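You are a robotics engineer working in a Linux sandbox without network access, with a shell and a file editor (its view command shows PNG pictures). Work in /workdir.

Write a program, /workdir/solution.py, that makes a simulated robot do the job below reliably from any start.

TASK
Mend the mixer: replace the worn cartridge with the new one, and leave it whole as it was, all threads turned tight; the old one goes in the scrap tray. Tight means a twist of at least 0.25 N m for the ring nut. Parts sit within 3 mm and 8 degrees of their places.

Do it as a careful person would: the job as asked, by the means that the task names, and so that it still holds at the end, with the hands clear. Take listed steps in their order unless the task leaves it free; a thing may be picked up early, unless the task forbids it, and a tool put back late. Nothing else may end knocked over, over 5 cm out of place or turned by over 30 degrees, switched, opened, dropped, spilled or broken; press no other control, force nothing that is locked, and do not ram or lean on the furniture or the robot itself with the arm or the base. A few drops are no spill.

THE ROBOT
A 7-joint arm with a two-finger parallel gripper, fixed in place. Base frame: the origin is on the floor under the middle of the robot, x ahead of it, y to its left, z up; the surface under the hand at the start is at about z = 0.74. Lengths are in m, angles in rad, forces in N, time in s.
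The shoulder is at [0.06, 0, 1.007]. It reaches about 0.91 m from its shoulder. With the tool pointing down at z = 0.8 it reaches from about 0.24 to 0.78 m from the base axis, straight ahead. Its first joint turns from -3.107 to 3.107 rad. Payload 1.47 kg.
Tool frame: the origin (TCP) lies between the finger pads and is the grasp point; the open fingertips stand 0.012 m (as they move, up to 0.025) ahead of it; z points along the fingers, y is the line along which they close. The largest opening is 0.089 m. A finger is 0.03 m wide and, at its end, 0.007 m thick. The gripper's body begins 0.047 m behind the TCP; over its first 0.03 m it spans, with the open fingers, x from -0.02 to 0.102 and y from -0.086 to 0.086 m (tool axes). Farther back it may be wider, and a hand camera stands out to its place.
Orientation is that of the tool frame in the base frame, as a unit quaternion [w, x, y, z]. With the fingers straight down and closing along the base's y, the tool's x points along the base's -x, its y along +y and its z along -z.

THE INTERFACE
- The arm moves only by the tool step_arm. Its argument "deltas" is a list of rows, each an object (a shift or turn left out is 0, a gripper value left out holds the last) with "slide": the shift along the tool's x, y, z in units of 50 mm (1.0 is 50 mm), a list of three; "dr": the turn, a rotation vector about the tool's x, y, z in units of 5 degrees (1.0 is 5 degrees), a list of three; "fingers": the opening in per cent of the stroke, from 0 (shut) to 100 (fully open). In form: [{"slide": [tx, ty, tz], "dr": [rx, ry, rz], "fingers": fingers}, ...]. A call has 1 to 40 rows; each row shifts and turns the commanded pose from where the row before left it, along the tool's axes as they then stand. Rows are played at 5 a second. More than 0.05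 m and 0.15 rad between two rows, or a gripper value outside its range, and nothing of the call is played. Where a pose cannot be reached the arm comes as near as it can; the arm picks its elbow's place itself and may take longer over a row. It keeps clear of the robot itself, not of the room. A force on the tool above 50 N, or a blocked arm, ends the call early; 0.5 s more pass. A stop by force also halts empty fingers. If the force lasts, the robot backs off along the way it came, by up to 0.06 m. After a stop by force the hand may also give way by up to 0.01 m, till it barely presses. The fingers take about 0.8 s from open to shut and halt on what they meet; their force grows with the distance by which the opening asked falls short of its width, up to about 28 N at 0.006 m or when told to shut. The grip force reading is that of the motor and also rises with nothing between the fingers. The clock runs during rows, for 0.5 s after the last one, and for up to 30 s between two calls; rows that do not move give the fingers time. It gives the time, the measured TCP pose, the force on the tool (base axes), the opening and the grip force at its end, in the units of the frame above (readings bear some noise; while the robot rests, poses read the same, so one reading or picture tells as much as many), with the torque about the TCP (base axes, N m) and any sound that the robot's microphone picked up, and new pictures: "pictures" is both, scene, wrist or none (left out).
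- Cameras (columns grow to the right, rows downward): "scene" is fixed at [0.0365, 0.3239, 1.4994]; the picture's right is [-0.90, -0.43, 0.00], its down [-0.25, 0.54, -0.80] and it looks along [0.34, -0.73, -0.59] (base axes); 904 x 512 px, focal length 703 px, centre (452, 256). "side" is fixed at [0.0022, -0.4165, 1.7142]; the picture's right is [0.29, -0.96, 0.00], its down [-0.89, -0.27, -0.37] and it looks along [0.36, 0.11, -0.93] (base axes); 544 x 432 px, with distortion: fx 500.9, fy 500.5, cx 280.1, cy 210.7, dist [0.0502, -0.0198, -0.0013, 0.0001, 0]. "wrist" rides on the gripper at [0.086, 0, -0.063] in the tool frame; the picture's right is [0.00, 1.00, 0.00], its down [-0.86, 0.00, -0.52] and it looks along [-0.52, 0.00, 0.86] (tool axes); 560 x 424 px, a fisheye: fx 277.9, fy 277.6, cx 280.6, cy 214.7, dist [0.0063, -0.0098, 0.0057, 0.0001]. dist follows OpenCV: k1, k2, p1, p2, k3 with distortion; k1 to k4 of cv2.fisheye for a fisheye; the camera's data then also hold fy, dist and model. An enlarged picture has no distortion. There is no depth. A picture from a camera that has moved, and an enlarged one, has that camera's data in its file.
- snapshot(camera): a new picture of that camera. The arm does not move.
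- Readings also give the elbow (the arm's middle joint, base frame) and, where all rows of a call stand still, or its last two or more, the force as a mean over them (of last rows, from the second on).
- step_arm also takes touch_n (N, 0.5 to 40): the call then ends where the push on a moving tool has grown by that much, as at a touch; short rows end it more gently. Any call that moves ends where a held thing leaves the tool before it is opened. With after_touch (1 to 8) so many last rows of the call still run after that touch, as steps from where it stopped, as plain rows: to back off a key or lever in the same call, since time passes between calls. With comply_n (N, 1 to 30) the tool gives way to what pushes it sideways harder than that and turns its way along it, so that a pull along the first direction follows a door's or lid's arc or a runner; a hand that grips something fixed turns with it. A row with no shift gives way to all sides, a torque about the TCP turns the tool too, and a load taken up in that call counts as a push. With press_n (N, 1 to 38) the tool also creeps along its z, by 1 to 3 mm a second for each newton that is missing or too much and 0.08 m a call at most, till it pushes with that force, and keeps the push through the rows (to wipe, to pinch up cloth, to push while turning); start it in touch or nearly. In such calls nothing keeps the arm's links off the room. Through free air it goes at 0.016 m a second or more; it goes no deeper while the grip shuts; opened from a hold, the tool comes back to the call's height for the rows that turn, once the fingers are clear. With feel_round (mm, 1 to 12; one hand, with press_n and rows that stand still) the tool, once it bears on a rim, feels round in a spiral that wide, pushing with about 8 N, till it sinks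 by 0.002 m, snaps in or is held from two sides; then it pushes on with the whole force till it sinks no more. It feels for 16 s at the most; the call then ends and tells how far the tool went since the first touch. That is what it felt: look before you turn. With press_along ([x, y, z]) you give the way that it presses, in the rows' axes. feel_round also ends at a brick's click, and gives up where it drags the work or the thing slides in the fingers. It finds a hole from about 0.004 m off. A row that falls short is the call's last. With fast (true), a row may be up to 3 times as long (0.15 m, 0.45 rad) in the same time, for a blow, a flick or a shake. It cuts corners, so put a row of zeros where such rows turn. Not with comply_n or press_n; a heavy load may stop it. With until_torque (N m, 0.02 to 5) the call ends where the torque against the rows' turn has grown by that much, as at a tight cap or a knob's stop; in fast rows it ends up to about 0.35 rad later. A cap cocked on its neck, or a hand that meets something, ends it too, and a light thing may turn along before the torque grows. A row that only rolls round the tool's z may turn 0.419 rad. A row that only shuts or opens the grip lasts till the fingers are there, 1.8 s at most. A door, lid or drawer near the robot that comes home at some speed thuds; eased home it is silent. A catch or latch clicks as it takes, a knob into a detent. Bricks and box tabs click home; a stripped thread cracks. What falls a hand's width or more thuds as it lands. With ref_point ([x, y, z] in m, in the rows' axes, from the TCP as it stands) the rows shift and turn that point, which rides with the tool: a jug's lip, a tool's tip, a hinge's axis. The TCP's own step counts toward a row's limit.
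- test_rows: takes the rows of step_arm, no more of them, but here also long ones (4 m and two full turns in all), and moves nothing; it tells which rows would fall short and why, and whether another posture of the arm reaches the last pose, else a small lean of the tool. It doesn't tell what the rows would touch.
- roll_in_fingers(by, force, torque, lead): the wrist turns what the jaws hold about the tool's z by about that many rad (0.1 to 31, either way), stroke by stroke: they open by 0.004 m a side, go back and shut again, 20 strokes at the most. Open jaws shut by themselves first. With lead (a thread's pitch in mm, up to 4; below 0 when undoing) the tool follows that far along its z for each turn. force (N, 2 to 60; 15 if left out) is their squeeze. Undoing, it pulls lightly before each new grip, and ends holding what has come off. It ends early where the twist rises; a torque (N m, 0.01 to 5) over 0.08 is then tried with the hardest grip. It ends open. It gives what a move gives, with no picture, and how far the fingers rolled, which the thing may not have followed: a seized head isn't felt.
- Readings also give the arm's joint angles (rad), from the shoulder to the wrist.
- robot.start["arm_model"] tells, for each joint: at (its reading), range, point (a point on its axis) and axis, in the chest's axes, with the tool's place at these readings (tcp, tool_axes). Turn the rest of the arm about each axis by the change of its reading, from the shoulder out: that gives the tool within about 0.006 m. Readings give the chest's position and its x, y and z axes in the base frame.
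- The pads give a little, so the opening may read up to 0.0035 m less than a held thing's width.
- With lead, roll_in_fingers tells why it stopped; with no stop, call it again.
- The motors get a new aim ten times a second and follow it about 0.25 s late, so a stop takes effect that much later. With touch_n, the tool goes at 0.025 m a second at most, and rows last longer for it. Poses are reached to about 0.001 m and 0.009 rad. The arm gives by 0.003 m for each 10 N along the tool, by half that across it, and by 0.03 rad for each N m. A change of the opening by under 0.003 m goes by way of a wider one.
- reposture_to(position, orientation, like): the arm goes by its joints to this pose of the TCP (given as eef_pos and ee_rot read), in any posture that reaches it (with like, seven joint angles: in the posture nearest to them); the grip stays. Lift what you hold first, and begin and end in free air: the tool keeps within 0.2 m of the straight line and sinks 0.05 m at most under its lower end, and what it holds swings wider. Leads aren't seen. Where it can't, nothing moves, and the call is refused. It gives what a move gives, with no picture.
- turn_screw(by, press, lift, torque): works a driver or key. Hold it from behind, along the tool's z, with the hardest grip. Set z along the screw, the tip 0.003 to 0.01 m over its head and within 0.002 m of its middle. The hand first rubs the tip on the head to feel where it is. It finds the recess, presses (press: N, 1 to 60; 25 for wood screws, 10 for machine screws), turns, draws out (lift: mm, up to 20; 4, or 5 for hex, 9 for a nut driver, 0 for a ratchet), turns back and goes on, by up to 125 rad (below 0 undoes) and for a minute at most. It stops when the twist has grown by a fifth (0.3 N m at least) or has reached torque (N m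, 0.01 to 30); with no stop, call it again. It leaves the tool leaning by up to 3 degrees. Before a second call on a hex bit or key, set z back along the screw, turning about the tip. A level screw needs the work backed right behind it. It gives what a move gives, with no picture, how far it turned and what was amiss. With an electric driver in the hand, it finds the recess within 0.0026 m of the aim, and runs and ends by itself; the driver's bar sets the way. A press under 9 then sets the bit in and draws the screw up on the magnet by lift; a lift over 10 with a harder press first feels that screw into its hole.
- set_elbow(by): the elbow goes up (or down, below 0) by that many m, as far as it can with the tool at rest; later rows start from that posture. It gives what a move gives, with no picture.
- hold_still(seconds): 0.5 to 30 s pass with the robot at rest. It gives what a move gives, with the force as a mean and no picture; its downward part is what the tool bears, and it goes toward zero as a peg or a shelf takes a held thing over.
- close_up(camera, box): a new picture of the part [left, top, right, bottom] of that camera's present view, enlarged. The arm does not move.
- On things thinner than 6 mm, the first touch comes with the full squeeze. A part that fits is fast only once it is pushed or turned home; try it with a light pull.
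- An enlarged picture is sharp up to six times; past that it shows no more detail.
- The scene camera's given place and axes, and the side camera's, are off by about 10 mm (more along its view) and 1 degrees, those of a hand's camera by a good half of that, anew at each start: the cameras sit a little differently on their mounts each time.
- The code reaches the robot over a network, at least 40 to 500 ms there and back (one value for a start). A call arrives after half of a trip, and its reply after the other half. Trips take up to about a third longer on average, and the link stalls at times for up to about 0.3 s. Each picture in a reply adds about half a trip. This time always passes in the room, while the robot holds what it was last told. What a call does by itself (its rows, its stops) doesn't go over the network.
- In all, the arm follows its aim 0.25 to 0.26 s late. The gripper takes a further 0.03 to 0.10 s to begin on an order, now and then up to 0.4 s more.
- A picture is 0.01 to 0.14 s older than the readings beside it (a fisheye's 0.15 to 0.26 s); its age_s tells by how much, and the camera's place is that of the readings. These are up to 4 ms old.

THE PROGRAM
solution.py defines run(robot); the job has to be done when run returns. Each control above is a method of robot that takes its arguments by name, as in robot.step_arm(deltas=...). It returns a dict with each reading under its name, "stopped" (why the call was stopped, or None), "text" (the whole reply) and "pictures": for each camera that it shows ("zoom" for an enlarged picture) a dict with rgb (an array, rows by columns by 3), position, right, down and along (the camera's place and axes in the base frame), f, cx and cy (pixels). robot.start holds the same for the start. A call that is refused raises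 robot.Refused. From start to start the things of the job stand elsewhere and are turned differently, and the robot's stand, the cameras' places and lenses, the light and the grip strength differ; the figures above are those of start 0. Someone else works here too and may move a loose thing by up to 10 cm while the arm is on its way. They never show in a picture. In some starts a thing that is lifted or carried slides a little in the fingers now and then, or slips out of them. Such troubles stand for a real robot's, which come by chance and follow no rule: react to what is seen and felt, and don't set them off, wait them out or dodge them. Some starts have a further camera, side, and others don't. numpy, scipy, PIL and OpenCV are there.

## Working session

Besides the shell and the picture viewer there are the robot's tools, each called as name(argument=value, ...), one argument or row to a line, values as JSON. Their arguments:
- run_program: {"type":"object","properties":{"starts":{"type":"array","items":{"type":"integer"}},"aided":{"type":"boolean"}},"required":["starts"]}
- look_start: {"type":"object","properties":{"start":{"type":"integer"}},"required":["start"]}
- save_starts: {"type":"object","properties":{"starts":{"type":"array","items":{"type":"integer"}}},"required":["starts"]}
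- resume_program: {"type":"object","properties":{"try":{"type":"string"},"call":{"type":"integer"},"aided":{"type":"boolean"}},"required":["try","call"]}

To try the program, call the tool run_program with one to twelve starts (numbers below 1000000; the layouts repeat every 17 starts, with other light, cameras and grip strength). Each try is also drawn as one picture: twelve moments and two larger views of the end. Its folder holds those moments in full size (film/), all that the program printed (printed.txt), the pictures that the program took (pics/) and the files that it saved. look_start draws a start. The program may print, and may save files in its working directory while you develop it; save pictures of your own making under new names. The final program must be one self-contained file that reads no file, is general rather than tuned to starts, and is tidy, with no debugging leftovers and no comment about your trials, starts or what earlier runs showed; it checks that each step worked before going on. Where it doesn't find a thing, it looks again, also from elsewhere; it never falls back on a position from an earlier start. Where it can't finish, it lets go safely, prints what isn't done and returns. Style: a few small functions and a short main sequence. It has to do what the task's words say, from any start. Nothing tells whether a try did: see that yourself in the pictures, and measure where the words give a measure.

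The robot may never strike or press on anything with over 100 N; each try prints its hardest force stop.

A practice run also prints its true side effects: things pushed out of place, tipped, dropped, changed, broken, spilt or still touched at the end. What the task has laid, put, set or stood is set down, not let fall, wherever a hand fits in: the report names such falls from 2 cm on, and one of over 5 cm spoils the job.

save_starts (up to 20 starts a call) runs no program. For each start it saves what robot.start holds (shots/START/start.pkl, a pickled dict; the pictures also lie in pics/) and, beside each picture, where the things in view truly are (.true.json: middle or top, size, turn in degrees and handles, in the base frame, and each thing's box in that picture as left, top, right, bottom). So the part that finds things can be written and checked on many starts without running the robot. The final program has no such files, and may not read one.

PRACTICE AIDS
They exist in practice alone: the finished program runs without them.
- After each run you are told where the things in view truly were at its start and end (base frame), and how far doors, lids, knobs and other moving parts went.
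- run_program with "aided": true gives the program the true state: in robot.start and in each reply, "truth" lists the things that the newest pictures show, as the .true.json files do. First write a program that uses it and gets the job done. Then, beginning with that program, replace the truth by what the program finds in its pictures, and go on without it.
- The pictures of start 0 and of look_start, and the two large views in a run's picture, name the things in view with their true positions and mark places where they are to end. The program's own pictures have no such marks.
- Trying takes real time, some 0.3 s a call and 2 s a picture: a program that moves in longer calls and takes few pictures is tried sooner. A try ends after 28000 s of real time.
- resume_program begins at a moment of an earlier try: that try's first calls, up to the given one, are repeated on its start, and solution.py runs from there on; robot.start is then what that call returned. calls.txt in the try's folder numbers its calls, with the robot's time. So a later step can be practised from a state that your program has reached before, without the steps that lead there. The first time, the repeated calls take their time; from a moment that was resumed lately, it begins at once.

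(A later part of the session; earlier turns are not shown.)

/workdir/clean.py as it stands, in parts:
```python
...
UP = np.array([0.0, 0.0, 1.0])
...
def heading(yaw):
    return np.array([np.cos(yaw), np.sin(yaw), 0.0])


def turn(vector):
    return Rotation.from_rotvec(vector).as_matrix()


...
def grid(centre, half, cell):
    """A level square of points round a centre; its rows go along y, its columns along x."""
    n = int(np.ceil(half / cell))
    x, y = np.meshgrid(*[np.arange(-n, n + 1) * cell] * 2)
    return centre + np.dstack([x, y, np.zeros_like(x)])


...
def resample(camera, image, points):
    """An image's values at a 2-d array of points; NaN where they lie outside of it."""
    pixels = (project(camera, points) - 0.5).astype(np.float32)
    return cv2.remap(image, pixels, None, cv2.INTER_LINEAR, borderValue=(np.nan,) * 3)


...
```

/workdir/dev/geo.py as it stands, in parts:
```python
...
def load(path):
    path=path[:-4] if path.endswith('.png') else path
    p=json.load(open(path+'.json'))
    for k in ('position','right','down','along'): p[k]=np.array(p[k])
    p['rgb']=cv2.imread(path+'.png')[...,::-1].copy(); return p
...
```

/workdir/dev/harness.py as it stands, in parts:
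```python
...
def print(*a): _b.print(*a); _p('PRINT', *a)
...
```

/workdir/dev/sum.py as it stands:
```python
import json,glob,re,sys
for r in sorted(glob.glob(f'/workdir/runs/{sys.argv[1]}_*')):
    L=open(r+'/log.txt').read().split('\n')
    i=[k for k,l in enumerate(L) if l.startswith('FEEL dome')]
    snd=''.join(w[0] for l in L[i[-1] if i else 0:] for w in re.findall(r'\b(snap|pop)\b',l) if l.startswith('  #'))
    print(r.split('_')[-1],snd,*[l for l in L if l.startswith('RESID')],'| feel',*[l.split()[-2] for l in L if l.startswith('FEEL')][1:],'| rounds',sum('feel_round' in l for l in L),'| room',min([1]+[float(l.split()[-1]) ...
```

```bash
cd /workdir && cat src/e_job.py; cat dev/harness.py; cat dev/build.sh; cat dev/x_meas.py
```

```text
# ---------------------------------------------------------------- the job

Grip = namedtuple("Grip", "part offset yaw")  # the part's foot in tool axes; its yaw less the tool's
PITCH = 0.0015
STROKE = 4.4  # the hand's turn for one grip of the nut
THREAD_LENGTH = 0.0044
TIGHT = 0.25  # N m
SEAT_TOLERANCE = 0.0015


class Job:
    def __init__(self, arm, eye, bench):
        self.arm, self.eye, self.bench = arm, eye, bench
        self.mixer = bench.mixer

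    def rise(self):
        self.arm.go(self.arm.level(self.mixer[2] + TRAVEL_HEIGHT))

    def travel(self, place, yaw, height=TRAVEL_HEIGHT):
        """Go over a place. Wide turns are made over the mixer, where the hand has room all round."""
        arm = self.arm
        if arm.pos[2] < self.mixer[2] + TRAVEL_HEIGHT - 0.01:
            self.rise()
        arm.raise_elbow()
        if abs(roll_at(self.mixer, yaw) - roll_at(self.mixer, arm.yaw)) > 0.25:
            if apart(arm.pos, self.mixer) > 0.01:
                arm.go(self.mixer + height * UP)
            arm.go(self.mixer + height * UP, yaw)
        arm.go(place + height * UP, yaw)

    def scan(self, pattern):
        """Seek a thing all over the mat: from over the mixer, then from beside it."""
        for shift, rolls in ((0, (2.3, 0.8, -0.8, -2.3)), (0.07, (-2.6, -1.55, -0.5, 0.5, 1.55, 2.6))):
            for roll in rolls:
                yaw = bearing(self.mixer) - roll
                self.travel(self.mixer - shift * heading(yaw), yaw, SURVEY_HEIGHT)
                found = best_find(self.bench, [self.eye.look()], pattern, margin=0.03 + shift)
                if found:
                    return found
        return None

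    def visit(self, name, pattern, known, choose_pose):
        """Go over a thing on the mat, following it if it has been moved; gives it and the pose."""
        for _ in range(TRIES):
            known = known or self.scan(pattern)
            if not known:
                break
            place, yaw = choose_pose(known)
            self.travel(place, yaw)
            found = find_on_mat(self.bench, self.eye.look(known.place, 0.14), pattern, known.place, 0.11)
            if found and apart(found.place, known.place) < 0.007:
                period = pattern.period or np.pi
                if abs(wrap((found.yaw - known.yaw) * 2 * np.pi / period)) * period / (2 * np.pi) < 0.2:
                    return found, place, yaw
            if not found:
                self.bench.failed_yaws.append(yaw)
            known = found
        raise Setback(f"the {name} was not found")

    def close_on(self, part):
        if abs(self.arm.fingers(0) - part.width) > 0.0025:
            raise Setback(f"the {part.name} is not between the fingers as it should be")

    def grasp(self, part, foot, part_yaw, yaw):
        """Come down round a part from straight above, and grip it."""
        arm = self.arm
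        target = foot + (part.hold + tip_length(part.width)) * UP
        arm.settle(target + 0.022 * UP, yaw)
        for _ in range(2):
            if arm.move(target, yaw, step=0.004, touch_n=7):
                break
        if arm.pos[2] > target[2] + 0.003:
            raise Setback(f"the fingers met something on their way to the {part.name}")
        self.close_on(part)
        return Grip(part, arm.rot.T @ (foot - arm.pos) * [1, 0, 1], wrap(part_yaw - yaw_of(arm.rot)))

    def lift(self, grip):
        self.arm.grip = grip
        self.arm.go(self.arm.level(self.arm.pos[2] + 0.012), step=0.003)
        self.rise()

    def pick_from_mat(self, part):
        arm, bench = self.arm, self.bench
        arm.fingers(part.width + FINGER_PLAY)
        known, _, yaw = self.visit(part.name, part.pattern, bench.lying.pop(part),
                                   lambda found: bench.grip_pose(part, found))
        bench.lying[part] = known
        bench.failed_yaws.append(yaw)
        arm.go(known.place + (part.hold + tip_length(part.width) + 0.055) * UP)
        view = self.eye.look(known.place + part.height * 0.6 * UP, 0.045)
        found = find_on_mat(bench, view, part.pattern, known.place, 0.015)
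        if not found:
            raise Setback(f"the {part.name} is no longer where it was")
        if part.flats:
            yaw += wrap((found.yaw - yaw) * 2 * np.pi / part.flats) * part.flats / (2 * np.pi)
        grip = self.grasp(part, found.place, found.yaw, yaw)
        bench.failed_yaws.clear()
        self.lift(grip)

    def pick_from_mixer(self, part):
        arm, bench = self.arm, self.bench
        yaw = self.mixer_yaw(0)
        self.travel(self.mixer, bearing(self.mixer) - STROKE / 2 if part is NUT else yaw)
        excess = feel_top(arm, self.mixer, part)
        if excess < -SEAT_TOLERANCE:
            bench.lying[part] = None
            raise Setback(f"the {part.name} is not on the mixer")
        arm.fingers(part.width + FINGER_PLAY)
        grip = self.grasp(part, self.mixer + (part.seat + excess) * UP, bench.yaw, arm.yaw)
        if part is NUT:
            self.unscrew()
        self.lift(grip)

    def mixer_yaw(self, offset):
        """A tool yaw along the spout, forward or back, plus an offset, that the wrist allows."""
        yaw = self.bench.yaw + offset
        return yaw if abs(roll_at(self.mixer, yaw)) < ROLL_LIMIT else yaw + np.pi

    def pick(self, part):
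        """Take up a part from where it was last known to be."""
        if part in self.bench.lying:
            self.pick_from_mat(part)
        else:
            self.pick_from_mixer(part)

    def over(self, foot, yaw):
        """The TCP's place that brings the held part's foot to a point."""
        return foot - down(yaw) @ self.arm.grip.offset

    def let_go(self):
        self.arm.fingers(self.arm.grip.part.width + FINGER_PLAY)
        self.arm.go(self.arm.level(self.arm.pos[2] + 0.045), step=0.015)

    def set_down(self, place):
        """Lower the held part until it stands, and let go."""
        arm = self.arm
        target = self.over(place, arm.yaw)
        arm.go(target + (SLIDE_ROOM + 0.004) * UP)
        if not arm.lower(target[2] - 0.008, 4) or arm.pos[2] > target[2] + SLIDE_ROOM:
            raise Setback(f"the {arm.grip.part.name} did not come to stand")
        self.let_go()

    def park(self):
        """Stand the held part on a free spot of the mat."""
        grip = self.arm.grip
        for _ in range(TRIES):
            place, yaw = self.bench.parking_pose(grip)
            self.travel(place, yaw)
            if self.bench.still_free(self.eye.look(), grip, place, yaw):
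                self.bench.lying[grip.part] = Found(1, place, yaw + grip.yaw if grip.part.flats else 0)
                return self.set_down(place)
        raise Setback(f"no spot was free for the {grip.part.name}")

    def remove(self, part):
        """Take a part off the mixer and park it."""
        if not self.arm.grip:
            self.pick(part)
        self.park()

    def scrap(self):
        """Take the worn cartridge out and stand it in the tray."""
        bench = self.bench
        if not self.arm.grip:
            self.pick(WORN)
        bench.tray, place, _ = self.visit("scrap tray", TRAY_RIM, bench.tray, bench.tray_pose)
        bench.lying[WORN] = Found(1, place, 0)
        bench.failed_yaws.clear()
        self.set_down(place + 0.004 * UP)
        self.rise()
        if not self.eye.look(place + 0.03 * UP, 0.07).find(WORN_BODY, place + 0.004 * UP, 0.012):
            raise Setback("the worn cartridge does not show in the tray")

    def insert(self):
        """Bring the held part onto its place on the mixer, feeling for the way in, and let go."""
        arm, grip = self.arm, self.arm.grip
        part, yaw = grip.part, self.mixer_yaw(-grip.yaw if grip.part.flats else 0)
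        self.travel(self.mixer, yaw)
        self.bench.lying.pop(part, None)
        home = self.over(self.mixer + (part.seat + THREAD_LENGTH * (part is NUT)) * UP, yaw)
        above = self.over(self.mixer + (part.rim + SLIDE_ROOM) * UP, yaw)
        slack = SLIDE_ROOM if part is NEW else 0.002  # a cartridge that deep is in the bore
        arm.snapped = False
        for _ in range(3):
            arm.settle(above, yaw)
            arm.lower(home[2] - 0.005, 6)
            for _ in range(2):
                if not arm.snapped and arm.pos[2] > home[2] + slack:
                    arm.play([{}] * 4, press_n=10, feel_round=5)
            if arm.snapped or arm.pos[2] < home[2] + max(slack, 0.011):
                return self.let_go()
            arm.go(arm.level(above[2]), step=0.01)
        raise Setback(f"the {part.name} does not go onto the mixer")

    def install(self, part):
        """Fit a part, push it home with the fingertips, and make sure that it is seated."""
        arm = self.arm
        if arm.grip or (part not in self.bench.lying and self.stands_on_mixer(part)):
            self.remove(part)
        self.pick_from_mat(part)
        self.insert()
        if part is NUT:
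            self.screw_on()
        for _ in range(3):
            if abs(feel_top(arm, self.mixer, part)) > SEAT_TOLERANCE:
                raise Setback(f"the {part.name} is not seated")
            if arm.snapped or part not in (DOME, HANDLE):
                return
        raise Setback(f"the {part.name} has not snapped on")

    def stands_on_mixer(self, part):
        self.travel(self.mixer, self.mixer_yaw(0))
        if feel_top(self.arm, self.mixer, part) < -SEAT_TOLERANCE:
            self.bench.lying[part] = None
        return part not in self.bench.lying

    def regrip_nut(self, z, roll):
        """Open, wind the hand back to a roll of the last joint, and grip the nut again."""
        arm = self.arm
        arm.fingers(NUT.width + FINGER_PLAY)
        arm.spin(roll - roll_at(self.mixer, arm.yaw), step=0.4)
        arm.settle(np.array([*self.mixer[:2], z]))
        self.close_on(NUT)

    def unscrew(self):
        """Turn the gripped nut back, stroke by stroke, until it follows a light pull."""
        arm, z = self.arm, self.arm.pos[2]
        rise, grips = PITCH * STROKE / (2 * np.pi), []
        for stroke in range(1, 13):
            before = arm.pos, arm.rot
            arm.spin(-STROKE, rise)
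            after = arm.pos, arm.rot
            arm.move(arm.level(arm.pos[2] + 0.007), step=0.001, touch_n=5)
            if arm.pos[2] > after[0][2] + 0.004:
                return self.refine_axis(grips)
            grips += [before, after]
            self.regrip_nut(z + min(stroke * rise, THREAD_LENGTH), STROKE / 2)
        raise Setback("the ring nut does not come off")

    def refine_axis(self, grips):
        """Correct the mixer's place: the threaded nut drew each grip to its middle, along the tool's y."""
        if len(grips) >= 4:
            offsets = [rot[:2, 1] @ (pos - self.mixer)[:2] for pos, rot in grips]
            self.mixer[:2] += np.linalg.lstsq([rot[:2, 1] for _, rot in grips], offsets, rcond=None)[0]

    def centre_cartridge(self):
        """Shift the cartridge to the middle of its bore, without which the handle does not hold."""
        arm = self.arm
        stem = self.mixer + (NEW.seat + NEW.hold + 0.002 + tip_length(NEW.width)) * UP
        arm.fingers(NUT.width + FINGER_PLAY)
        arm.go(stem, step=0.01)
        arm.fingers(NEW.width + FINGER_PLAY)
        for offset in (0, np.pi / 2):
            arm.settle(stem, self.mixer_yaw(offset))
            self.close_on(NEW)
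            along = heading(arm.yaw)
            arm.settle(stem + along * (along @ (arm.pos - stem)), within=0.0002)
            arm.fingers(NEW.width + FINGER_PLAY)

    def screw_on(self):
        """Run the nut down its thread and tighten it."""
        arm = self.arm
        seated = self.mixer[2] + NUT.seat + NUT.hold + tip_length(NUT.width)
        z = seated + THREAD_LENGTH
        for stroke in range(12):
            if stroke == 2:
                self.centre_cartridge()
            self.regrip_nut(z, -STROKE / 2)
            ran_freely = arm.spin(STROKE, step=0.2, press_n=4, until_torque=TIGHT)
            z = max(arm.pos[2], seated)
            if not ran_freely and self.tighten(seated):
                arm.fingers(NUT.width + FINGER_PLAY)
                return arm.go(arm.level(seated + 0.045), step=0.015)
        raise Setback("the ring nut does not get tight")

    def tighten(self, z):
        """Turn on in small steps until the fingers slip; tells whether the twist was high enough."""
        self.regrip_nut(z, -0.7)
        twists = []
        for _ in range(28):
            self.arm.spin(0.05)
            twists.append(self.arm.now["torque"][2])
        return np.convolve(twists, np.ones(4) / 4, "valid").max() > 1.25 * TIGHT

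    def recover(self):
        """After a setback: free the fingers unless they hold a part, and get clear."""
        arm = self.arm
        if not arm.grip:
            arm.fingers(arm.now["opening"] + FINGER_PLAY)
        arm.move(arm.level(max(arm.pos[2], self.mixer[2] + TRAVEL_HEIGHT)), step=0.012)

    def attempt(self, step, *args):
        """Do a step, beginning it anew after setbacks; tells whether it is done."""
        for _ in range(TRIES):
            try:
                step(*args)
                return True
            except (Setback, self.arm.robot.Refused) as setback:
                print("Setback:", setback)
                self.recover()
        return False

    def stand_clear(self):
        if self.arm.grip:
            self.park()
        self.travel(self.mixer, self.arm.yaw, SURVEY_HEIGHT)


def run(robot):
    arm = Arm(robot)
    eye = Eye(arm)
    for _ in range(3):
        try:
            job = Job(arm, eye, survey(arm, eye))
            break
        except (Setback, robot.Refused) as setback:
            print("Setback:", setback)
            arm.move(arm.level(max(arm.pos[2], TABLE_GUESS + SURVEY_HEIGHT)))
    else:
        print("Not done: the mixer could not be measured, so nothing was touched.")
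        return
    steps = [("take off the handle", job.remove, HANDLE),
             ("take off the dome", job.remove, DOME),
             ("unscrew the ring nut", job.remove, NUT),
             ("put the worn cartridge in the scrap tray", job.scrap),
             ("put in the new cartridge", job.install, NEW),
             ("screw the ring nut tight", job.install, NUT),
             ("put on the dome", job.install, DOME),
             ("put on the handle", job.install, HANDLE)]
    while steps and job.attempt(*steps[0][1:]):
        steps.pop(0)
    job.attempt(job.stand_clear)
    print("Not done: " + "; ".join(step[0] for step in steps) if steps else "The mixer is mended.")


# ======== development harness (not part of the program) ========
import builtins as _b, json as _json, inspect as _ins
_log = open('log.txt', 'w'); _truth = {}; _n = [0]
np.set_printoptions(precision=4, suppress=True, linewidth=200)
def _p(*a): _b.print(*a, file=_log, flush=True)
def print(*a): _b.print(*a); _p('PRINT', *a)
def _who():
    return '>'.join(f.function for f in _ins.stack(0)[::-1] if f.function in ('survey','find_mixer','feel_top','scan','visit','grasp','lift','set_down','park','scrap','insert','unscrew','screw_on','centre_cartridge','tighten','recover','travel','let_go','pick_from_mat','pick_from_mixer'))
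class _Spy:
    def __init__(s, robot):
        s._r = robot; s.start = robot.start; s.Refused = robot.Refused; s._note(robot.start)
    def _note(s, r):
        for t in r.get('truth') or []: _truth[t['name']] = dict(t, n=_n[0])
    def __getattr__(s, name):
        def call(**k):
            r = getattr(s._r, name)(**k); _n[0] += 1; s._note(r)
            if name in ('snapshot', 'close_up'):
                _p('PIC', _json.dumps({'tag': _who(), 'n': _n[0], 'truth': {n: t for n, t in _truth.items() if any(w in n for w in ('cartridge','dome','mixer','nut','scrap','leaflet'))}}))
            else:
                R = Rotation.from_quat(np.roll(r['ee_rot'], -1)).as_matrix()
                _p('  #%d' % _n[0], name[:4], _who(), *[a for a in k if a not in ('deltas','position','orientation','like')], 't%.0f' % r['t'], r['eef_pos'], 'y%.1f' % np.degrees(yaw_of(R)), 'F', r['force'], 'T', r['torque'][2], 'o', r['opening'], 'j', r['joint angles'][2], r['joint angles'][6], r.get('heard', ''), (r['stopped'] or '')[:70])
            return r
        return call
_NAMES = {id(DOTS): 'mixer handle', id(DOME_TOP): 'dome cover', id(NUT_TOP): 'ring nut', id(NEW_BODY): 'new cartridge', id(WORN_BODY): 'worn cartridge', id(TRAY_RIM): 'scrap', id(BOARD): 'board'}
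def _where(name):
    t = _truth[name]; yaw = np.radians(t['yaw']); p = np.array(t.get('centre') or t['top'])
    return (p - 0.036 * heading(yaw) if name == 'mixer handle' else p), yaw, t.get('tilt')
_find = View.find
def _spy_find(self, pattern, near, reach, *a):
    f = _find(self, pattern, near, reach, *a); name = _NAMES.get(id(pattern), '?'); e = ''
    if f and name in _truth:
        p, y, tilt = _where(name); yy = cartridge_yaw(self, f.place) if name == 'new cartridge' else f.yaw if pattern.period else None
        e = 'err %.1f' % (apart(p, f.place) * 1000) + ('' if yy is None else ' yaw %.1f' % np.degrees(wrap(2 * (yy - y)) / 2))
    _p('FIND', _n[0], name, 'reach %.3f' % reach, 'none' if not f else '%.2f %s' % (f.score, f.place), e)
    return f
View.find = _spy_find
_cal = calibrate
def calibrate(*a):
    o = _cal(*a); _p('CAL', len(a[0]), o[0] * 1000, o[1], '%.1f' % np.degrees(o[2])); return o
_feel = feel_top
def feel_top(arm, m, part):
    o = _feel(arm, m, part); _p('FEEL', part.name, '%.1f' % (o * 1000), arm.snapped); return o
_best = Bench.best_pose
def _spy_best(self, part, boxes, places, yaws, costs=0):
    o = _best(self, part, boxes, places, yaws, costs)
    _p('POSE', part.name, len(places), np.round((o[0] - self.mixer) @ turn(self.yaw * UP), 3)[:2], 'yaw %.0f room %.3f' % (np.degrees(wrap(o[1] - self.yaw)), o[2]))
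    if len(places) > 100 and part is HANDLE:
        im = np.zeros((420, 420, 3), np.uint8)
        for pts, col in ((self.spots, (80, 80, 0)), (self.obstacles[self.obstacles[:, 2] < 0.05], (0, 255, 255)), (self.obstacles[self.obstacles[:, 2] > 0.05], (0, 0, 255)), (o[0][None], (255, 255, 255))):
            for q in (pts - self.mixer) @ turn(self.yaw * UP): cv2.circle(im, (int(210 + q[0] * 500), int(210 - q[1] * 500)), 2, col, -1)
        cv2.imwrite('map.png', im)
    return o
Bench.best_pose = _spy_best
_survey = survey
def survey(arm, eye):
    b = _survey(arm, eye); _p('EYE', _json.dumps([eye.error.tolist(), eye.white.tolist(), b.mixer.tolist(), b.yaw])); return b
_run = run
def run(robot):
    _run(_Spy(robot))
#!/bin/bash
cd /workdir; cat src/[a-e]_*.py > clean.py
if [ "$1" = final ]; then cp clean.py solution.py; else cat clean.py dev/harness.py $1 > solution.py; fi
python3 -c "import runpy;runpy.run_path('clean.py')" && python3 -m pyflakes clean.py 2>/dev/null; wc -l clean.py

def _shots(self, tag, heights=False):
    arm = self.arm; o, z, yaw0 = arm.now['opening'], arm.pos[2], arm.yaw; M = self.mixer
    arm.fingers(0.075); arm.go(M + 0.185 * UP, step=0.015)
    for roll in (1.57, -1.57):
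        arm.settle(M + 0.185 * UP, bearing(M) - roll); arm.play([{}] * 2)
        v = self.eye.look(M + 0.12 * UP, 0.03)
        c = v.camera; np.savez('meas_%s_%d.npz' % (tag, roll > 0), M=M, Y=self.bench.yaw, **{k: c[k] for k in ('rgb', 'position', 'right', 'down', 'along', 'f', 'cx', 'cy')})
    if heights:
        arm.go(M + 0.185 * UP, self.mixer_yaw(0))
        _p('HEIGHT', tag, np.round([_feel(arm, M, p) * 1000 for p in (NEW, NEW, NEW, NUT, NUT)], 2))
        arm.fingers(0.075)
    arm.go(M + 0.185 * UP, yaw0)
_centre, _tighten, _screw, _pickm = Job.centre_cartridge, Job.tighten, Job.screw_on, Job.pick_from_mixer
def _c(self): _shots(self, 'a'); _centre(self); _shots(self, 'b')
def _t(self, z): _shots(self, 'c'); return _tighten(self, z)
def _s(self): _screw(self); _shots(self, 'd', True)
def _pm(self, part):
    if part is NUT: self.travel(self.mixer, self.mixer_yaw(0)); _shots(self, 'o', True)
    _pickm(self, part)
Job.centre_cartridge, Job.tighten, Job.screw_on, Job.pick_from_mixer = _c, _t, _s, _pm
_att = Job.attempt
def _a(self, step, *args):
    if args == (HANDLE,) and step == self.install:
        try: step(*args)
        except Setback as e: print('Setback', e); self.recover()
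        return True
    return _att(self, step, *args)
Job.attempt = _a
```

```bash
cd /workdir && ls runs | tail -30; ls runs/024_start217; python3 dev/sum.py 024
```

```text
019_start209
019_start210
019_start214
020_start204
021_start204
022_start204
023_start204
023_start208
023_start211
023_start212
023_start213
023_start215
023_start216
023_start217
023_start218
023_start219
023_start220
023_start222
024_start212
024_start217
024_start219
024_start223
024_start224
024_start225
024_start226
024_start227
024_start228
024_start230
024_start231
024_start234
calls.txt
film
film.png
log.txt
map.png
meas_a_0.npz
meas_a_1.npz
meas_b_0.npz
meas_b_1.npz
meas_c_0.npz
meas_c_1.npz
meas_d_0.npz
meas_d_1.npz
meas_o_0.npz
meas_o_1.npz
pics
printed.txt
solution.py
start212 p | feel 0.0 -0.1 | rounds 0 | room 0.003 | park [-0.1650.029] [0.1350.061] [0.1350.061] [0.1350.061] [0.1350.061] [0.1350.061] [0.1350.061] [0.1350.061] [0.1350.061] [0.1350.061] [0.1350.061] [0.1350.061] [0.1350.061]
start217 spspspsp | feel -0.2 -0.2 0.3 0.0 0.1 0.1 -0.1 0.0 -0.2 -0.2 | rounds 0 | room 0.008 | park [-0.15-0.09] [-0.150.03] [-0.090.03]
start219 p | feel -0.0 -8.6 -8.7 -8.5 | rounds 0 | room 1 | park
start223 sps | feel -0.3 -0.1 0.2 0.2 0.1 0.1 -0.2 -0.3 | rounds 0 | room 0.008 | park [-0.09-0.09] [-0.150.03] [-0.090.03]
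start224 s | feel 0.2 0.2 0.4 0.2 0.6 0.5 0.1 0.0 | rounds 0 | room 0.008 | park [-0.151-0.104] [-0.150.016] [-0.0890.03]
start225 s | feel 0.2 -0.0 0.2 0.3 0.3 0.3 -0.2 -0.1 | rounds 0 | room 0.012 | park [0.06-0.105] [-0.150.015] [-0.045-0.135]
start226 s | feel 0.0 0.2 0.2 0.2 0.4 0.3 0.1 -0.1 | rounds 1 | room 0.008 | park [-0.118-0.107] [-0.150.013] [-0.090.029]
start227 spspspsp | feel 0.0 0.4 0.4 0.6 0.4 0.5 0.2 -0.1 0.0 0.2 | rounds 0 | room 0.001 | park [-0.165-0.015] [-0.09-0.105] [0.03-0.105]
start228 sps | feel 0.0 -0.0 0.2 0.3 0.1 0.3 -0.0 0.2 | rounds 0 | room 0.012 | park [-0.119-0.106] [0.076-0.135] [-0.15-0.001]
start230 sps | feel -0.0 -0.0 0.1 -0.1 0.3 0.2 -0.1 -0.2 | rounds 0 | room -0.015 | park [0.135-0.075] [-0.15-0.12] [-0.105-0.015]
start231 s | feel 0.0 0.3 0.2 0.3 0.3 0.6 0.4 0.0 | rounds 0 | room -0.016 | park [-0.15-0.12] [0.135-0.12] [-0.15-0.]
start234 s | feel -0.2 -0.0 0.1 -0.0 0.2 0.3 -0.1 -0.1 | rounds 0 | room 0.008 | park [-0.151-0.089] [-0.150.031] [-0.090.03]
```

```bash
cd /workdir && cat > /tmp/m1.py <<'E'
import numpy as np, cv2, sys
exec(open('clean.py').read())
def plan(f, h, half=0.028, cell=0.0002):
    d = dict(np.load(f)); M = d['M']; Y = float(d['Y'])
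    cam = {k: d[k] for k in d}
    pts = grid(np.zeros(3), half, cell) @ turn(-Y*UP) + M + h*UP
    return np.nan_to_num(resample(cam, d['rgb'].astype(np.float32), pts))[::-1].astype(np.uint8)
rows=[]
for s in sys.argv[2:]:
    r=[]
    for t in 'od':
        for k in (0,1):
            im = np.ascontiguousarray(plan(f'runs/024_start{s}/meas_{t}_{k}.npz', float(sys.argv[1])))
            c=len(im)//2
            cv2.drawMarker(im,(c,c),(0,255,0),cv2.MARKER_CROSS,10)
            cv2.putText(im,f'{s}{t}{k}',(2,14),0,0.5,(255,0,0))
            r.append(im)
    rows.append(np.hstack(r))
cv2.imwrite('m.png', np.vstack(rows)[...,::-1])
E
python3 /tmp/m1.py 0.138 217 227 224 225
```

```text
(no output)
```

View /workdir/m.png

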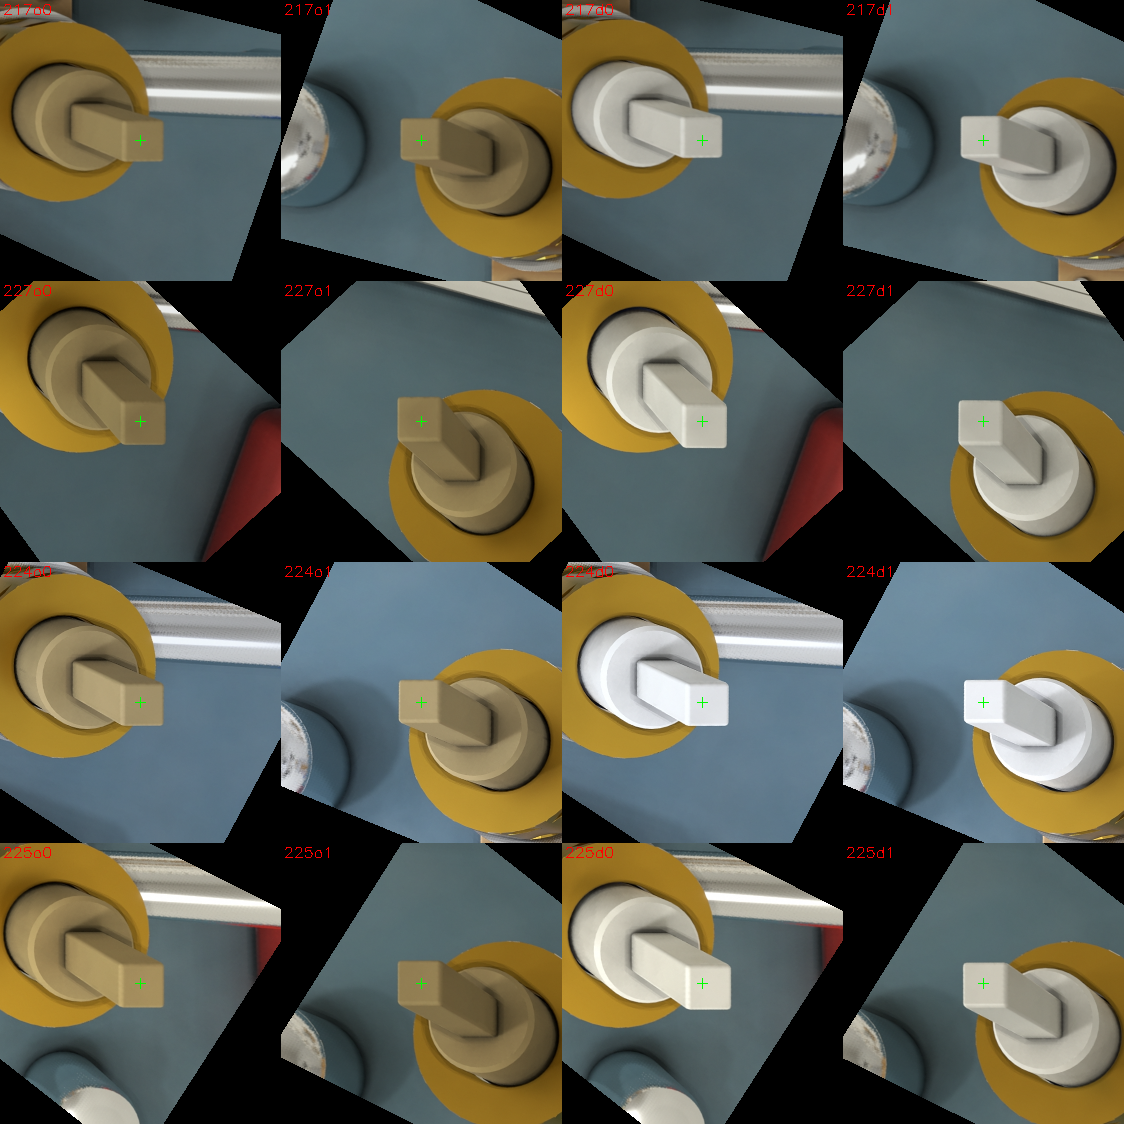

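```bash
cd /workdir && cat > /tmp/m2.py <<'E'
import numpy as np, cv2, sys
exec(open('clean.py').read())
from scipy.optimize import minimize
def edge(f, h, kind, r):
    d = dict(np.load(f)); M = d['M']; Y = float(d['Y'])
    img = np.log(cv2.GaussianBlur(d['rgb'].astype(np.float32),(0,0),0.8)+8)
    camdir = (d['position']-M) @ turn(Y*UP); camdir = camdir[:2]/np.linalg.norm(camdir[:2])
    def score(x):
        if kind=='sq':
            t=np.linspace(-0.003,0.003,15); P=[];N=[]
            for k in range(4):
                a=k*np.pi/2+x[2]*50; n=heading(a); s=heading(a+np.pi/2)
                P+= [r*n+q*s for q in t]; N+=[n]*len(t)
        else:
            A=np.linspace(0,2*np.pi,120,endpoint=False); N=[heading(a) for a in A]; P=[r*n for n in N]
        P=np.array(P)+[x[0],x[1],0]; N=np.array(N)
        W=lambda p:(p@turn(-Y*UP)+M+h*UP)[None]
        g=np.nan_to_num(resample(d,img,W(P+0.0003*N))-resample(d,img,W(P-0.0003*N)))[0]
        return -np.sqrt(np.linalg.norm(g,axis=1)).mean()
    G=np.arange(-0.002,0.0021,0.0002)
    b=min(((score([a,c,0]),a,c) for a in G for c in G))
    o=minimize(score,[b[1],b[2],0],method='Nelder-Mead',options=dict(xatol=1e-6,fatol=1e-6,initial_simplex=np.array([b[1],b[2],0])+np.vstack([np.zeros(3),np.eye(3)*0.0002])))
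    return o.x*[1000,1000,50*57.3]
np.set_printoptions(precision=2,suppress=True,floatmode='fixed',sign='+')
out={217:'PPP',227:'PPP',223:'1',228:'1',230:'1',224:'-',225:'-',226:'-',231:'-',234:'-'}
for s in out:
    r={t:np.mean([edge(f'runs/024_start{s}/meas_{t}_{k}.npz',0.138,'sq',0.0043) for k in (0,1)],0) for t in 'oabcd'}
    n={t:np.mean([edge(f'runs/024_start{s}/meas_{t}_{k}.npz',0.106,'c',0.024) for k in (0,1)],0)[:2] for t in 'od'}
    print(s,out[s].ljust(3),'o',r['o'],*[f'{t} {r[t]-r["o"]}' for t in 'abcd'],'nut',n['d']-n['o'])
E
python3 /tmp/m2.py
```

```text
217 PPP o [+0.19 +0.11 +0.42] a [-0.53 +0.47 +0.48] b [-0.55 +0.53 +0.34] c [-0.74 +0.57 +0.18] d [-0.51 +0.63 +0.08] nut [+0.05 +0.44]
227 PPP o [+0.21 +0.02 +0.03] a [-0.04 +0.15 +0.09] b [+0.09 -0.81 +0.04] c [-0.12 -0.74 -0.15] d [-0.20 -0.65 +0.11] nut [-0.55 -0.16]
223 1   o [+0.28 +0.02 -0.04] a [+0.71 -0.33 -0.18] b [+0.85 -0.20 +0.18] c [+0.86 -0.24 +0.15] d [+0.82 -0.13 +0.14] nut [+0.23 -0.15]
228 1   o [-0.05 +0.25 +0.17] a [+0.12 -0.77 -0.15] b [+0.13 -0.48 +0.14] c [+0.45 -0.45 +0.12] d [+0.29 -0.43 +0.09] nut [-0.19 -0.89]
230 1   o [+0.18 -0.00 -0.20] a [+0.50 +0.14 +0.08] b [+0.44 -0.58 -0.01] c [+0.33 -0.51 -0.30] d [+0.10 -0.79 -0.32] nut [-0.30 -0.34]
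224 -   o [-0.07 -0.15 -0.04] a [+0.61 -0.34 +0.22] b [+0.52 -0.05 +0.25] c [+0.69 -0.03 +0.00] d [+0.61 -0.06 -0.01] nut [+0.41 -0.09]
225 -   o [+0.01 -0.21 -0.09] a [+0.90 -0.17 +0.25] b [+0.81 -0.45 +0.30] c [+1.02 -0.63 +0.29] d [+0.84 -0.38 +0.23] nut [+0.42 -0.23]
226 -   o [-0.12 -0.09 +0.22] a [+0.51 +0.96 -0.03] b [+0.30 +0.30 -0.23] c [+0.27 +0.48 -0.20] d [+0.38 +0.29 -0.30] nut [+0.24 +0.45]
231 -   o [+0.11 +0.23 +0.03] a [+0.86 +0.36 -0.00] b [+0.66 +0.14 +0.03] c [+0.71 +0.25 -0.17] d [+0.59 +0.28 -0.33] nut [+0.40 +0.17]
234 -   o [-0.08 +0.07 -0.07] a [+0.31 -0.10 +0.37] b [+0.13 -0.33 +0.43] c [-0.14 -0.27 +0.25] d [+0.23 -0.39 +0.12] nut [+0.29 -0.58]
```

```bash
cd /workdir && sed -i 's|    return o.x\*\[1000,1000,50\*57.3\]|    dm=(M-np.load(f[:-7]+"d_0.npz")["M"])@turn(Y*UP); return (o.x+[dm[0],dm[1],0])*[1000,1000,50*57.3]|' /tmp/m2.py && python3 /tmp/m2.py; grep -h HEIGHT runs/024_start*/log.txt | head -30
```

```text
217 PPP o [+0.08 +0.47 +0.42] a [-0.42 +0.11 +0.48] b [-0.45 +0.17 +0.34] c [-0.63 +0.21 +0.18] d [-0.41 +0.27 +0.08] nut [+0.15 +0.08]
227 PPP o [-0.14 -0.14 +0.03] a [+0.30 +0.32 +0.09] b [+0.44 -0.64 +0.04] c [+0.23 -0.58 -0.15] d [+0.15 -0.48 +0.11] nut [-0.20 +0.01]
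223 1   o [+0.59 -0.08 -0.04] a [+0.40 -0.23 -0.18] b [+0.54 -0.10 +0.18] c [+0.56 -0.14 +0.15] d [+0.51 -0.03 +0.14] nut [-0.08 -0.04]
228 1   o [-0.05 -0.47 +0.17] a [+0.11 -0.06 -0.15] b [+0.12 +0.23 +0.14] c [+0.44 +0.26 +0.12] d [+0.28 +0.29 +0.09] nut [-0.20 -0.18]
230 1   o [+0.09 -0.17 -0.20] a [+0.58 +0.31 +0.08] b [+0.53 -0.41 -0.01] c [+0.42 -0.34 -0.30] d [+0.18 -0.62 -0.32] nut [-0.22 -0.17]
224 -   o [+0.42 -0.37 -0.04] a [+0.12 -0.11 +0.22] b [+0.03 +0.17 +0.25] c [+0.19 +0.19 +0.00] d [+0.12 +0.17 -0.01] nut [-0.08 +0.13]
225 -   o [+0.52 -0.51 -0.09] a [+0.39 +0.13 +0.25] b [+0.30 -0.15 +0.30] c [+0.51 -0.33 +0.29] d [+0.33 -0.08 +0.23] nut [-0.09 +0.07]
226 -   o [+0.02 +0.40 +0.22] a [+0.37 +0.47 -0.03] b [+0.16 -0.19 -0.23] c [+0.13 -0.01 -0.20] d [+0.24 -0.20 -0.30] nut [+0.10 -0.04]
231 -   o [+0.49 +0.23 +0.03] a [+0.48 +0.36 -0.00] b [+0.28 +0.14 +0.03] c [+0.33 +0.24 -0.17] d [+0.21 +0.27 -0.33] nut [+0.02 +0.17]
234 -   o [+0.16 -0.51 -0.07] a [+0.07 +0.48 +0.37] b [-0.11 +0.25 +0.43] c [-0.38 +0.31 +0.25] d [-0.01 +0.19 +0.12] nut [+0.05 +0.00]
HEIGHT o [0.2  0.1  0.1  0.09 0.29]
HEIGHT d [0.1  0.   0.3  0.19 0.29]
HEIGHT o [-0.1   0.   -0.1   0.09 -0.01]
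HEIGHT d [-0.2   0.1   0.1   0.09 -0.11]
HEIGHT o [0.1  0.2  0.3  0.49 0.49]
HEIGHT d [0.6  0.5  0.3  0.29 0.29]
HEIGHT o [0.1  0.   0.2  0.09 0.19]
HEIGHT d [0.1  0.   0.   0.09 0.39]
HEIGHT o [0.3  0.2  0.1  0.39 0.29]
HEIGHT d [0.1  0.2  0.1  0.29 0.29]
HEIGHT o [0.4  0.3  0.5  0.49 0.39]
HEIGHT d [0.5  0.7  0.4  0.69 0.59]
HEIGHT o [0.2  0.1  0.2  0.19 0.29]
HEIGHT d [0.1  0.1  0.1  0.39 0.19]
HEIGHT o [-0.   -0.    0.1   0.29  0.29]
HEIGHT d [-0.   -0.    0.1   0.39  0.19]
HEIGHT o [0.3  0.4  0.2  0.39 0.39]
HEIGHT d [0.3  0.4  0.3  0.39 0.69]
HEIGHT o [-0.    0.3  -0.    0.19 -0.01]
HEIGHT d [-0.   -0.2  -0.    0.19  0.19]
```

```bash
cd /workdir && grep -n "snap\|pop" runs/024_start227/log.txt | cut -c1-220; n=$(grep -n "snap" runs/024_start227/log.txt | sed -n 1p | cut -d: -f1); sed -n "$((n-8)),$((n+25))p" runs/024_start227/log.txt | cut -c1-200
```

```text
78:  #53 step pick_from_mixer>grasp t89 [0.4346, -0.4144, 0.8883] y-89.8 F [2.2, -0.6, 0.1] T -0.04 o 0.0375 j 0.14 0.775 pop 
108:  #81 step pick_from_mixer>lift t139 [0.4353, -0.4169, 0.8658] y-90.0 F [-0.7, -0.6, -0.2] T -0.03 o 0.0547 j 0.11 0.771 pop 
527:  #480 step insert touch_n t827 [0.4353, -0.4147, 0.8521] y-90.0 F [-1.4, 1.4, -0.8] T -0.02 o 0.0544 j 0.197 0.808 snap stopped in row 19: the force on the tool changed by as much as was ask
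556:  #505 step insert touch_n t872 [0.4349, -0.4136, 0.8863] y-90.0 F [0.6, -1.4, -1.2] T 0.01 o 0.0377 j 0.162 0.78 snap stopped in row 19: the force on the tool changed by as much as was ask
558:  #507 step insert>let_go t876 [0.4349, -0.4137, 0.8863] y-90.0 F [-0.5, -0.1, -0.1] T -0.01 o 0.0553 j 0.161 0.78 pop 
563:  #512 step feel_top>feel_top press_n t887 [0.4355, -0.4154, 0.9105] y-89.9 F [-1.4, 3.1, 8.6] T -0.03 o 0.0001 j 0.138 0.77 snap 
564:  #513 step feel_top>feel_top t889 [0.4335, -0.4157, 0.9454] y-89.9 F [-0.1, 1.4, -0.7] T -0.02 o 0.0001 j 0.133 0.761 pop 
569:  #517 step feel_top>feel_top press_n t898 [0.4366, -0.4139, 0.9106] y-89.9 F [-2.3, 4.6, 11.2] T -0.02 o 0.0001 j 0.122 0.768 snap 
570:  #518 step feel_top>feel_top t899 [0.4338, -0.4145, 0.9442] y-89.8 F [0.1, 0.6, 0.5] T -0.03 o 0.0001 j 0.115 0.759 pop 
574:  #521 step feel_top>feel_top touch_n t906 [0.4361, -0.415, 0.9108] y-89.8 F [0.0, 0.7, 0.8] T 0.0 o 0.0001 j 0.105 0.763 snap stopped in row 23: the force on the tool changed by as much as was ask
576:  #523 step feel_top>feel_top t910 [0.4347, -0.4153, 0.9455] y-89.9 F [-0.7, -0.3, -0.3] T 0.02 o 0.0001 j 0.098 0.763 pop 
578:PRINT Setback the handle has not snapped on
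  #472 step pick_from_mat>grasp t807 [0.3303, -0.3251, 0.764] y-179.8 F [0.1, -0.1, 0.7] T 0.03 o 0.0548 j -0.634 1.991  
  #473 step pick_from_mat>lift t808 [0.3296, -0.3256, 0.7769] y-179.8 F [0.4, 0.5, -0.2] T 0.01 o 0.0548 j -0.667 2.026  
  #474 step pick_from_mat>lift t812 [0.3298, -0.325, 0.9596] y-179.8 F [0.6, -0.4, -0.7] T -0.01 o 0.0548 j -0.71 2.377  
  #475 repo insert>travel t814 [0.3299, -0.3253, 0.9597] y-179.8 F [-0.2, 0.5, 0.1] T 0.02 o 0.0548 j 0.047 2.255  
  #476 step insert>travel t817 [0.4341, -0.4138, 0.9595] y-179.8 F [-0.6, 0.7, 0.3] T -0.02 o 0.0548 j 0.051 2.307  
  #477 step insert>travel t820 [0.4347, -0.4156, 0.9597] y-89.8 F [0.7, 0.6, -0.3] T -0.01 o 0.0548 j 0.237 0.782  
  #478 step insert>travel t821 [0.4355, -0.4146, 0.9597] y-89.8 F [0.0, 0.2, -0.5] T -0.01 o 0.0548 j 0.237 0.787  
  #479 step insert t823 [0.4357, -0.4152, 0.8863] y-89.8 F [-0.5, -0.7, -0.4] T 0.02 o 0.0548 j 0.213 0.801  
  #480 step insert touch_n t827 [0.4353, -0.4147, 0.8521] y-90.0 F [-1.4, 1.4, -0.8] T -0.02 o 0.0544 j 0.197 0.808 snap stopped in row 19: the force on the tool changed by as much as was ask
  #481 step insert press_n t829 [0.4353, -0.4147, 0.8521] y-90.1 F [-5.6, 5.0, 5.7] T -0.1 o 0.0544 j 0.197 0.808  
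  #482 step insert>let_go t831 [0.4352, -0.4147, 0.8521] y-90.1 F [0.1, -0.5, -1.0] T 0.01 o 0.0726 j 0.197 0.808  
  #483 step insert>let_go t832 [0.437, -0.4137, 0.8949] y-90.2 F [-0.3, -1.0, 0.4] T 0.01 o 0.0726 j 0.197 0.794  
  #484 step feel_top>feel_top t834 [0.4361, -0.4144, 0.8947] y-90.2 F [0.2, -0.3, 0.1] T 0.01 o 0.0295 j 0.197 0.792  
  #485 step feel_top>feel_top t835 [0.4359, -0.4149, 0.92] y-90.2 F [0.1, 0.8, 0.3] T -0.02 o 0.0295 j 0.194 0.785  
  #486 step feel_top>feel_top touch_n t840 [0.4353, -0.416, 0.8815] y-90.2 F [0.7, 0.8, -0.1] T -0.01 o 0.0295 j 0.18 0.789  stopped in row 22: the force on the tool changed by as much as was ask
  #487 step feel_top>feel_top press_n t842 [0.4358, -0.4161, 0.8812] y-90.2 F [-2.7, 4.2, 11.1] T -0.07 o 0.0305 j 0.178 0.791  
  #488 step feel_top>feel_top t843 [0.4349, -0.4148, 0.9148] y-90.2 F [-0.7, -0.3, -0.8] T 0.0 o 0.0299 j 0.175 0.784  
FEEL dome 0.2 True
  #489 step pick_from_mat t845 [0.435, -0.4148, 0.9147] y-90.2 F [-0.5, -0.7, 0.1] T 0.02 o 0.0552 j 0.175 0.784  
POSE handle 1 [-0.165 -0.015] yaw -0 room 0.011
  #490 step pick_from_mat>visit>travel t846 [0.4339, -0.4145, 0.9593] y-90.2 F [-0.3, 0.9, 0.1] T -0.03 o 0.0552 j 0.169 0.771  
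  #491 step pick_from_mat>visit>travel t848 [0.4208, -0.2497, 0.9599] y-90.1 F [-0.3, -0.2, 0.5] T -0.02 o 0.0552 j 0.241 0.944  
  #492 step pick_from_mat>visit t848 [0.4211, -0.2502, 0.9602] y-90.1 F [0.3, 0.0, 0.5] T 0.03 o 0.0552 j 0.241 0.942  
PIC {"tag": "pick_from_mat>visit", "n": 493, "truth": {"new cartridge": {"name": "new cartridge", "centre": [0.435, -0.415, 0.84], "size": [0.035, 0.035, 0.075], "yaw": -90.0, "tilt": 0, "foot_top_z":
FIND 493 mixer handle reach 0.110 0.94 [ 0.4199 -0.2473  0.7396] err 0.7 yaw 0.0
  #494 step pick_from_mat t851 [0.418, -0.2469, 0.8242] y-90.2 F [0.2, 0.0, 0.0] T 0.01 o 0.0552 j 0.222 1.004  
  #495 step pick_from_mat t852 [0.4179, -0.247, 0.8246] y-90.0 F [0.3, -0.3, -0.9] T -0.03 o 0.0552 j 0.222 1.004  
PIC {"tag": "pick_from_mat", "n": 496, "truth": {"new cartridge": {"name": "new cartridge", "centre": [0.435, -0.415, 0.84], "size": [0.035, 0.035, 0.075], "yaw": -90.0, "tilt": 0, "foot_top_z": [0.80
FIND 496 mixer handle reach 0.015 0.97 [ 0.4201 -0.2474  0.7396] err 0.6 yaw 0.0
  #497 step pick_from_mat>grasp t853 [0.4205, -0.2492, 0.7899] y-90.0 F [0.0, 0.1, 0.1] T 0.0 o 0.0552 j 0.274 1.051  
  #498 step pick_from_mat>grasp t854 [0.4201, -0.2478, 0.7901] y-90.0 F [-0.6, 0.6, 0.1] T 0.01 o 0.0552 j 0.274 1.051  
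  #499 step pick_from_mat>grasp touch_n t856 [0.4198, -0.2466, 0.7656] y-90.2 F [-0.7, -0.2, -0.5] T 0.01 o 0.0552 j 0.255 1.07  
  #500 step pick_from_mat>grasp t857 [0.4198, -0.2467, 0.766] y-90.2 F [0.3, -0.9, 0.1] T 0.0 o 0.0377 j 0.255 1.07  
  #501 step pick_from_mat>lift t859 [0.42, -0.247, 0.7782] y-90.0 F [0.5, 0.0, -1.5] T 0.0 o 0.0377 j 0.26 1.065  
```

```bash
cd /workdir && cat >> /tmp/m2.py <<'E'
print()
for s in out:
    d=np.load(f'runs/024_start{s}/meas_d_0.npz'); M=d['M'];Y=float(d['Y']); Mo=np.load(f'runs/024_start{s}/meas_o_0.npz')['M']
    T=np.round((M-0.005)/0.01)*0.01+0.005
    sh=((M-T)@turn(Y*UP))[:2]*1000
    r={t:np.mean([edge(f'runs/024_start{s}/meas_{t}_{k}.npz',0.138,'sq',0.0043) for k in (0,1)],0)[:2]+sh for t in 'od'}
    n={t:np.mean([edge(f'runs/024_start{s}/meas_{t}_{k}.npz',0.106,'c',0.024) for k in (0,1)],0)[:2]+sh for t in 'od'}
    print(s,out[s].ljust(3),T[:2],'M',sh,'Mo',((Mo-T)@turn(Y*UP))[:2]*1000,'stem o',r['o'],'d',r['d'],'nut o',n['o'],'d',n['d'])
E
python3 /tmp/m2.py | tail -10
```

```text
217 PPP [+0.27 +0.58] M [+0.21 -0.12] Mo [+0.10 +0.24] stem o [+0.29 +0.35] d [-0.12 +0.62] nut o [+0.49 +0.32] d [+0.64 +0.40]
227 PPP [+0.43 -0.41] M [-0.14 +0.21] Mo [-0.48 +0.04] stem o [-0.27 +0.06] d [-0.13 -0.42] nut o [-0.32 +0.12] d [-0.52 +0.13]
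223 1   [+0.43 -0.27] M [-0.05 -0.02] Mo [+0.25 -0.12] stem o [+0.54 -0.10] d [+1.05 -0.13] nut o [+0.55 -0.04] d [+0.48 -0.09]
228 1   [+0.43 -0.36] M [-0.15 +0.04] Mo [-0.14 -0.67] stem o [-0.20 -0.43] d [+0.08 -0.14] nut o [-0.08 -0.31] d [-0.27 -0.49]
230 1   [+0.43 -0.41] M [-0.04 -0.11] Mo [-0.13 -0.28] stem o [+0.05 -0.28] d [+0.23 -0.90] nut o [-0.05 -0.09] d [-0.27 -0.26]
224 -   [+0.36 +0.58] M [+0.31 -0.26] Mo [+0.81 -0.48] stem o [+0.73 -0.63] d [+0.86 -0.46] nut o [+0.92 -0.58] d [+0.84 -0.45]
225 -   [+0.36 +0.48] M [+0.20 -0.13] Mo [+0.72 -0.43] stem o [+0.72 -0.64] d [+1.05 -0.72] nut o [+0.77 -0.54] d [+0.67 -0.48]
226 -   [+0.32 +0.54] M [+0.07 +0.06] Mo [+0.21 +0.55] stem o [+0.10 +0.46] d [+0.34 +0.27] nut o [+0.25 +0.55] d [+0.36 +0.52]
231 -   [+0.42 +0.48] M [+0.24 -0.08] Mo [+0.62 -0.07] stem o [+0.73 +0.16] d [+0.94 +0.43] nut o [+0.87 +0.05] d [+0.88 +0.21]
234 -   [+0.27 +0.58] M [+0.19 -0.16] Mo [+0.43 -0.73] stem o [+0.35 -0.66] d [+0.34 -0.47] nut o [+0.52 -0.57] d [+0.56 -0.57]
```

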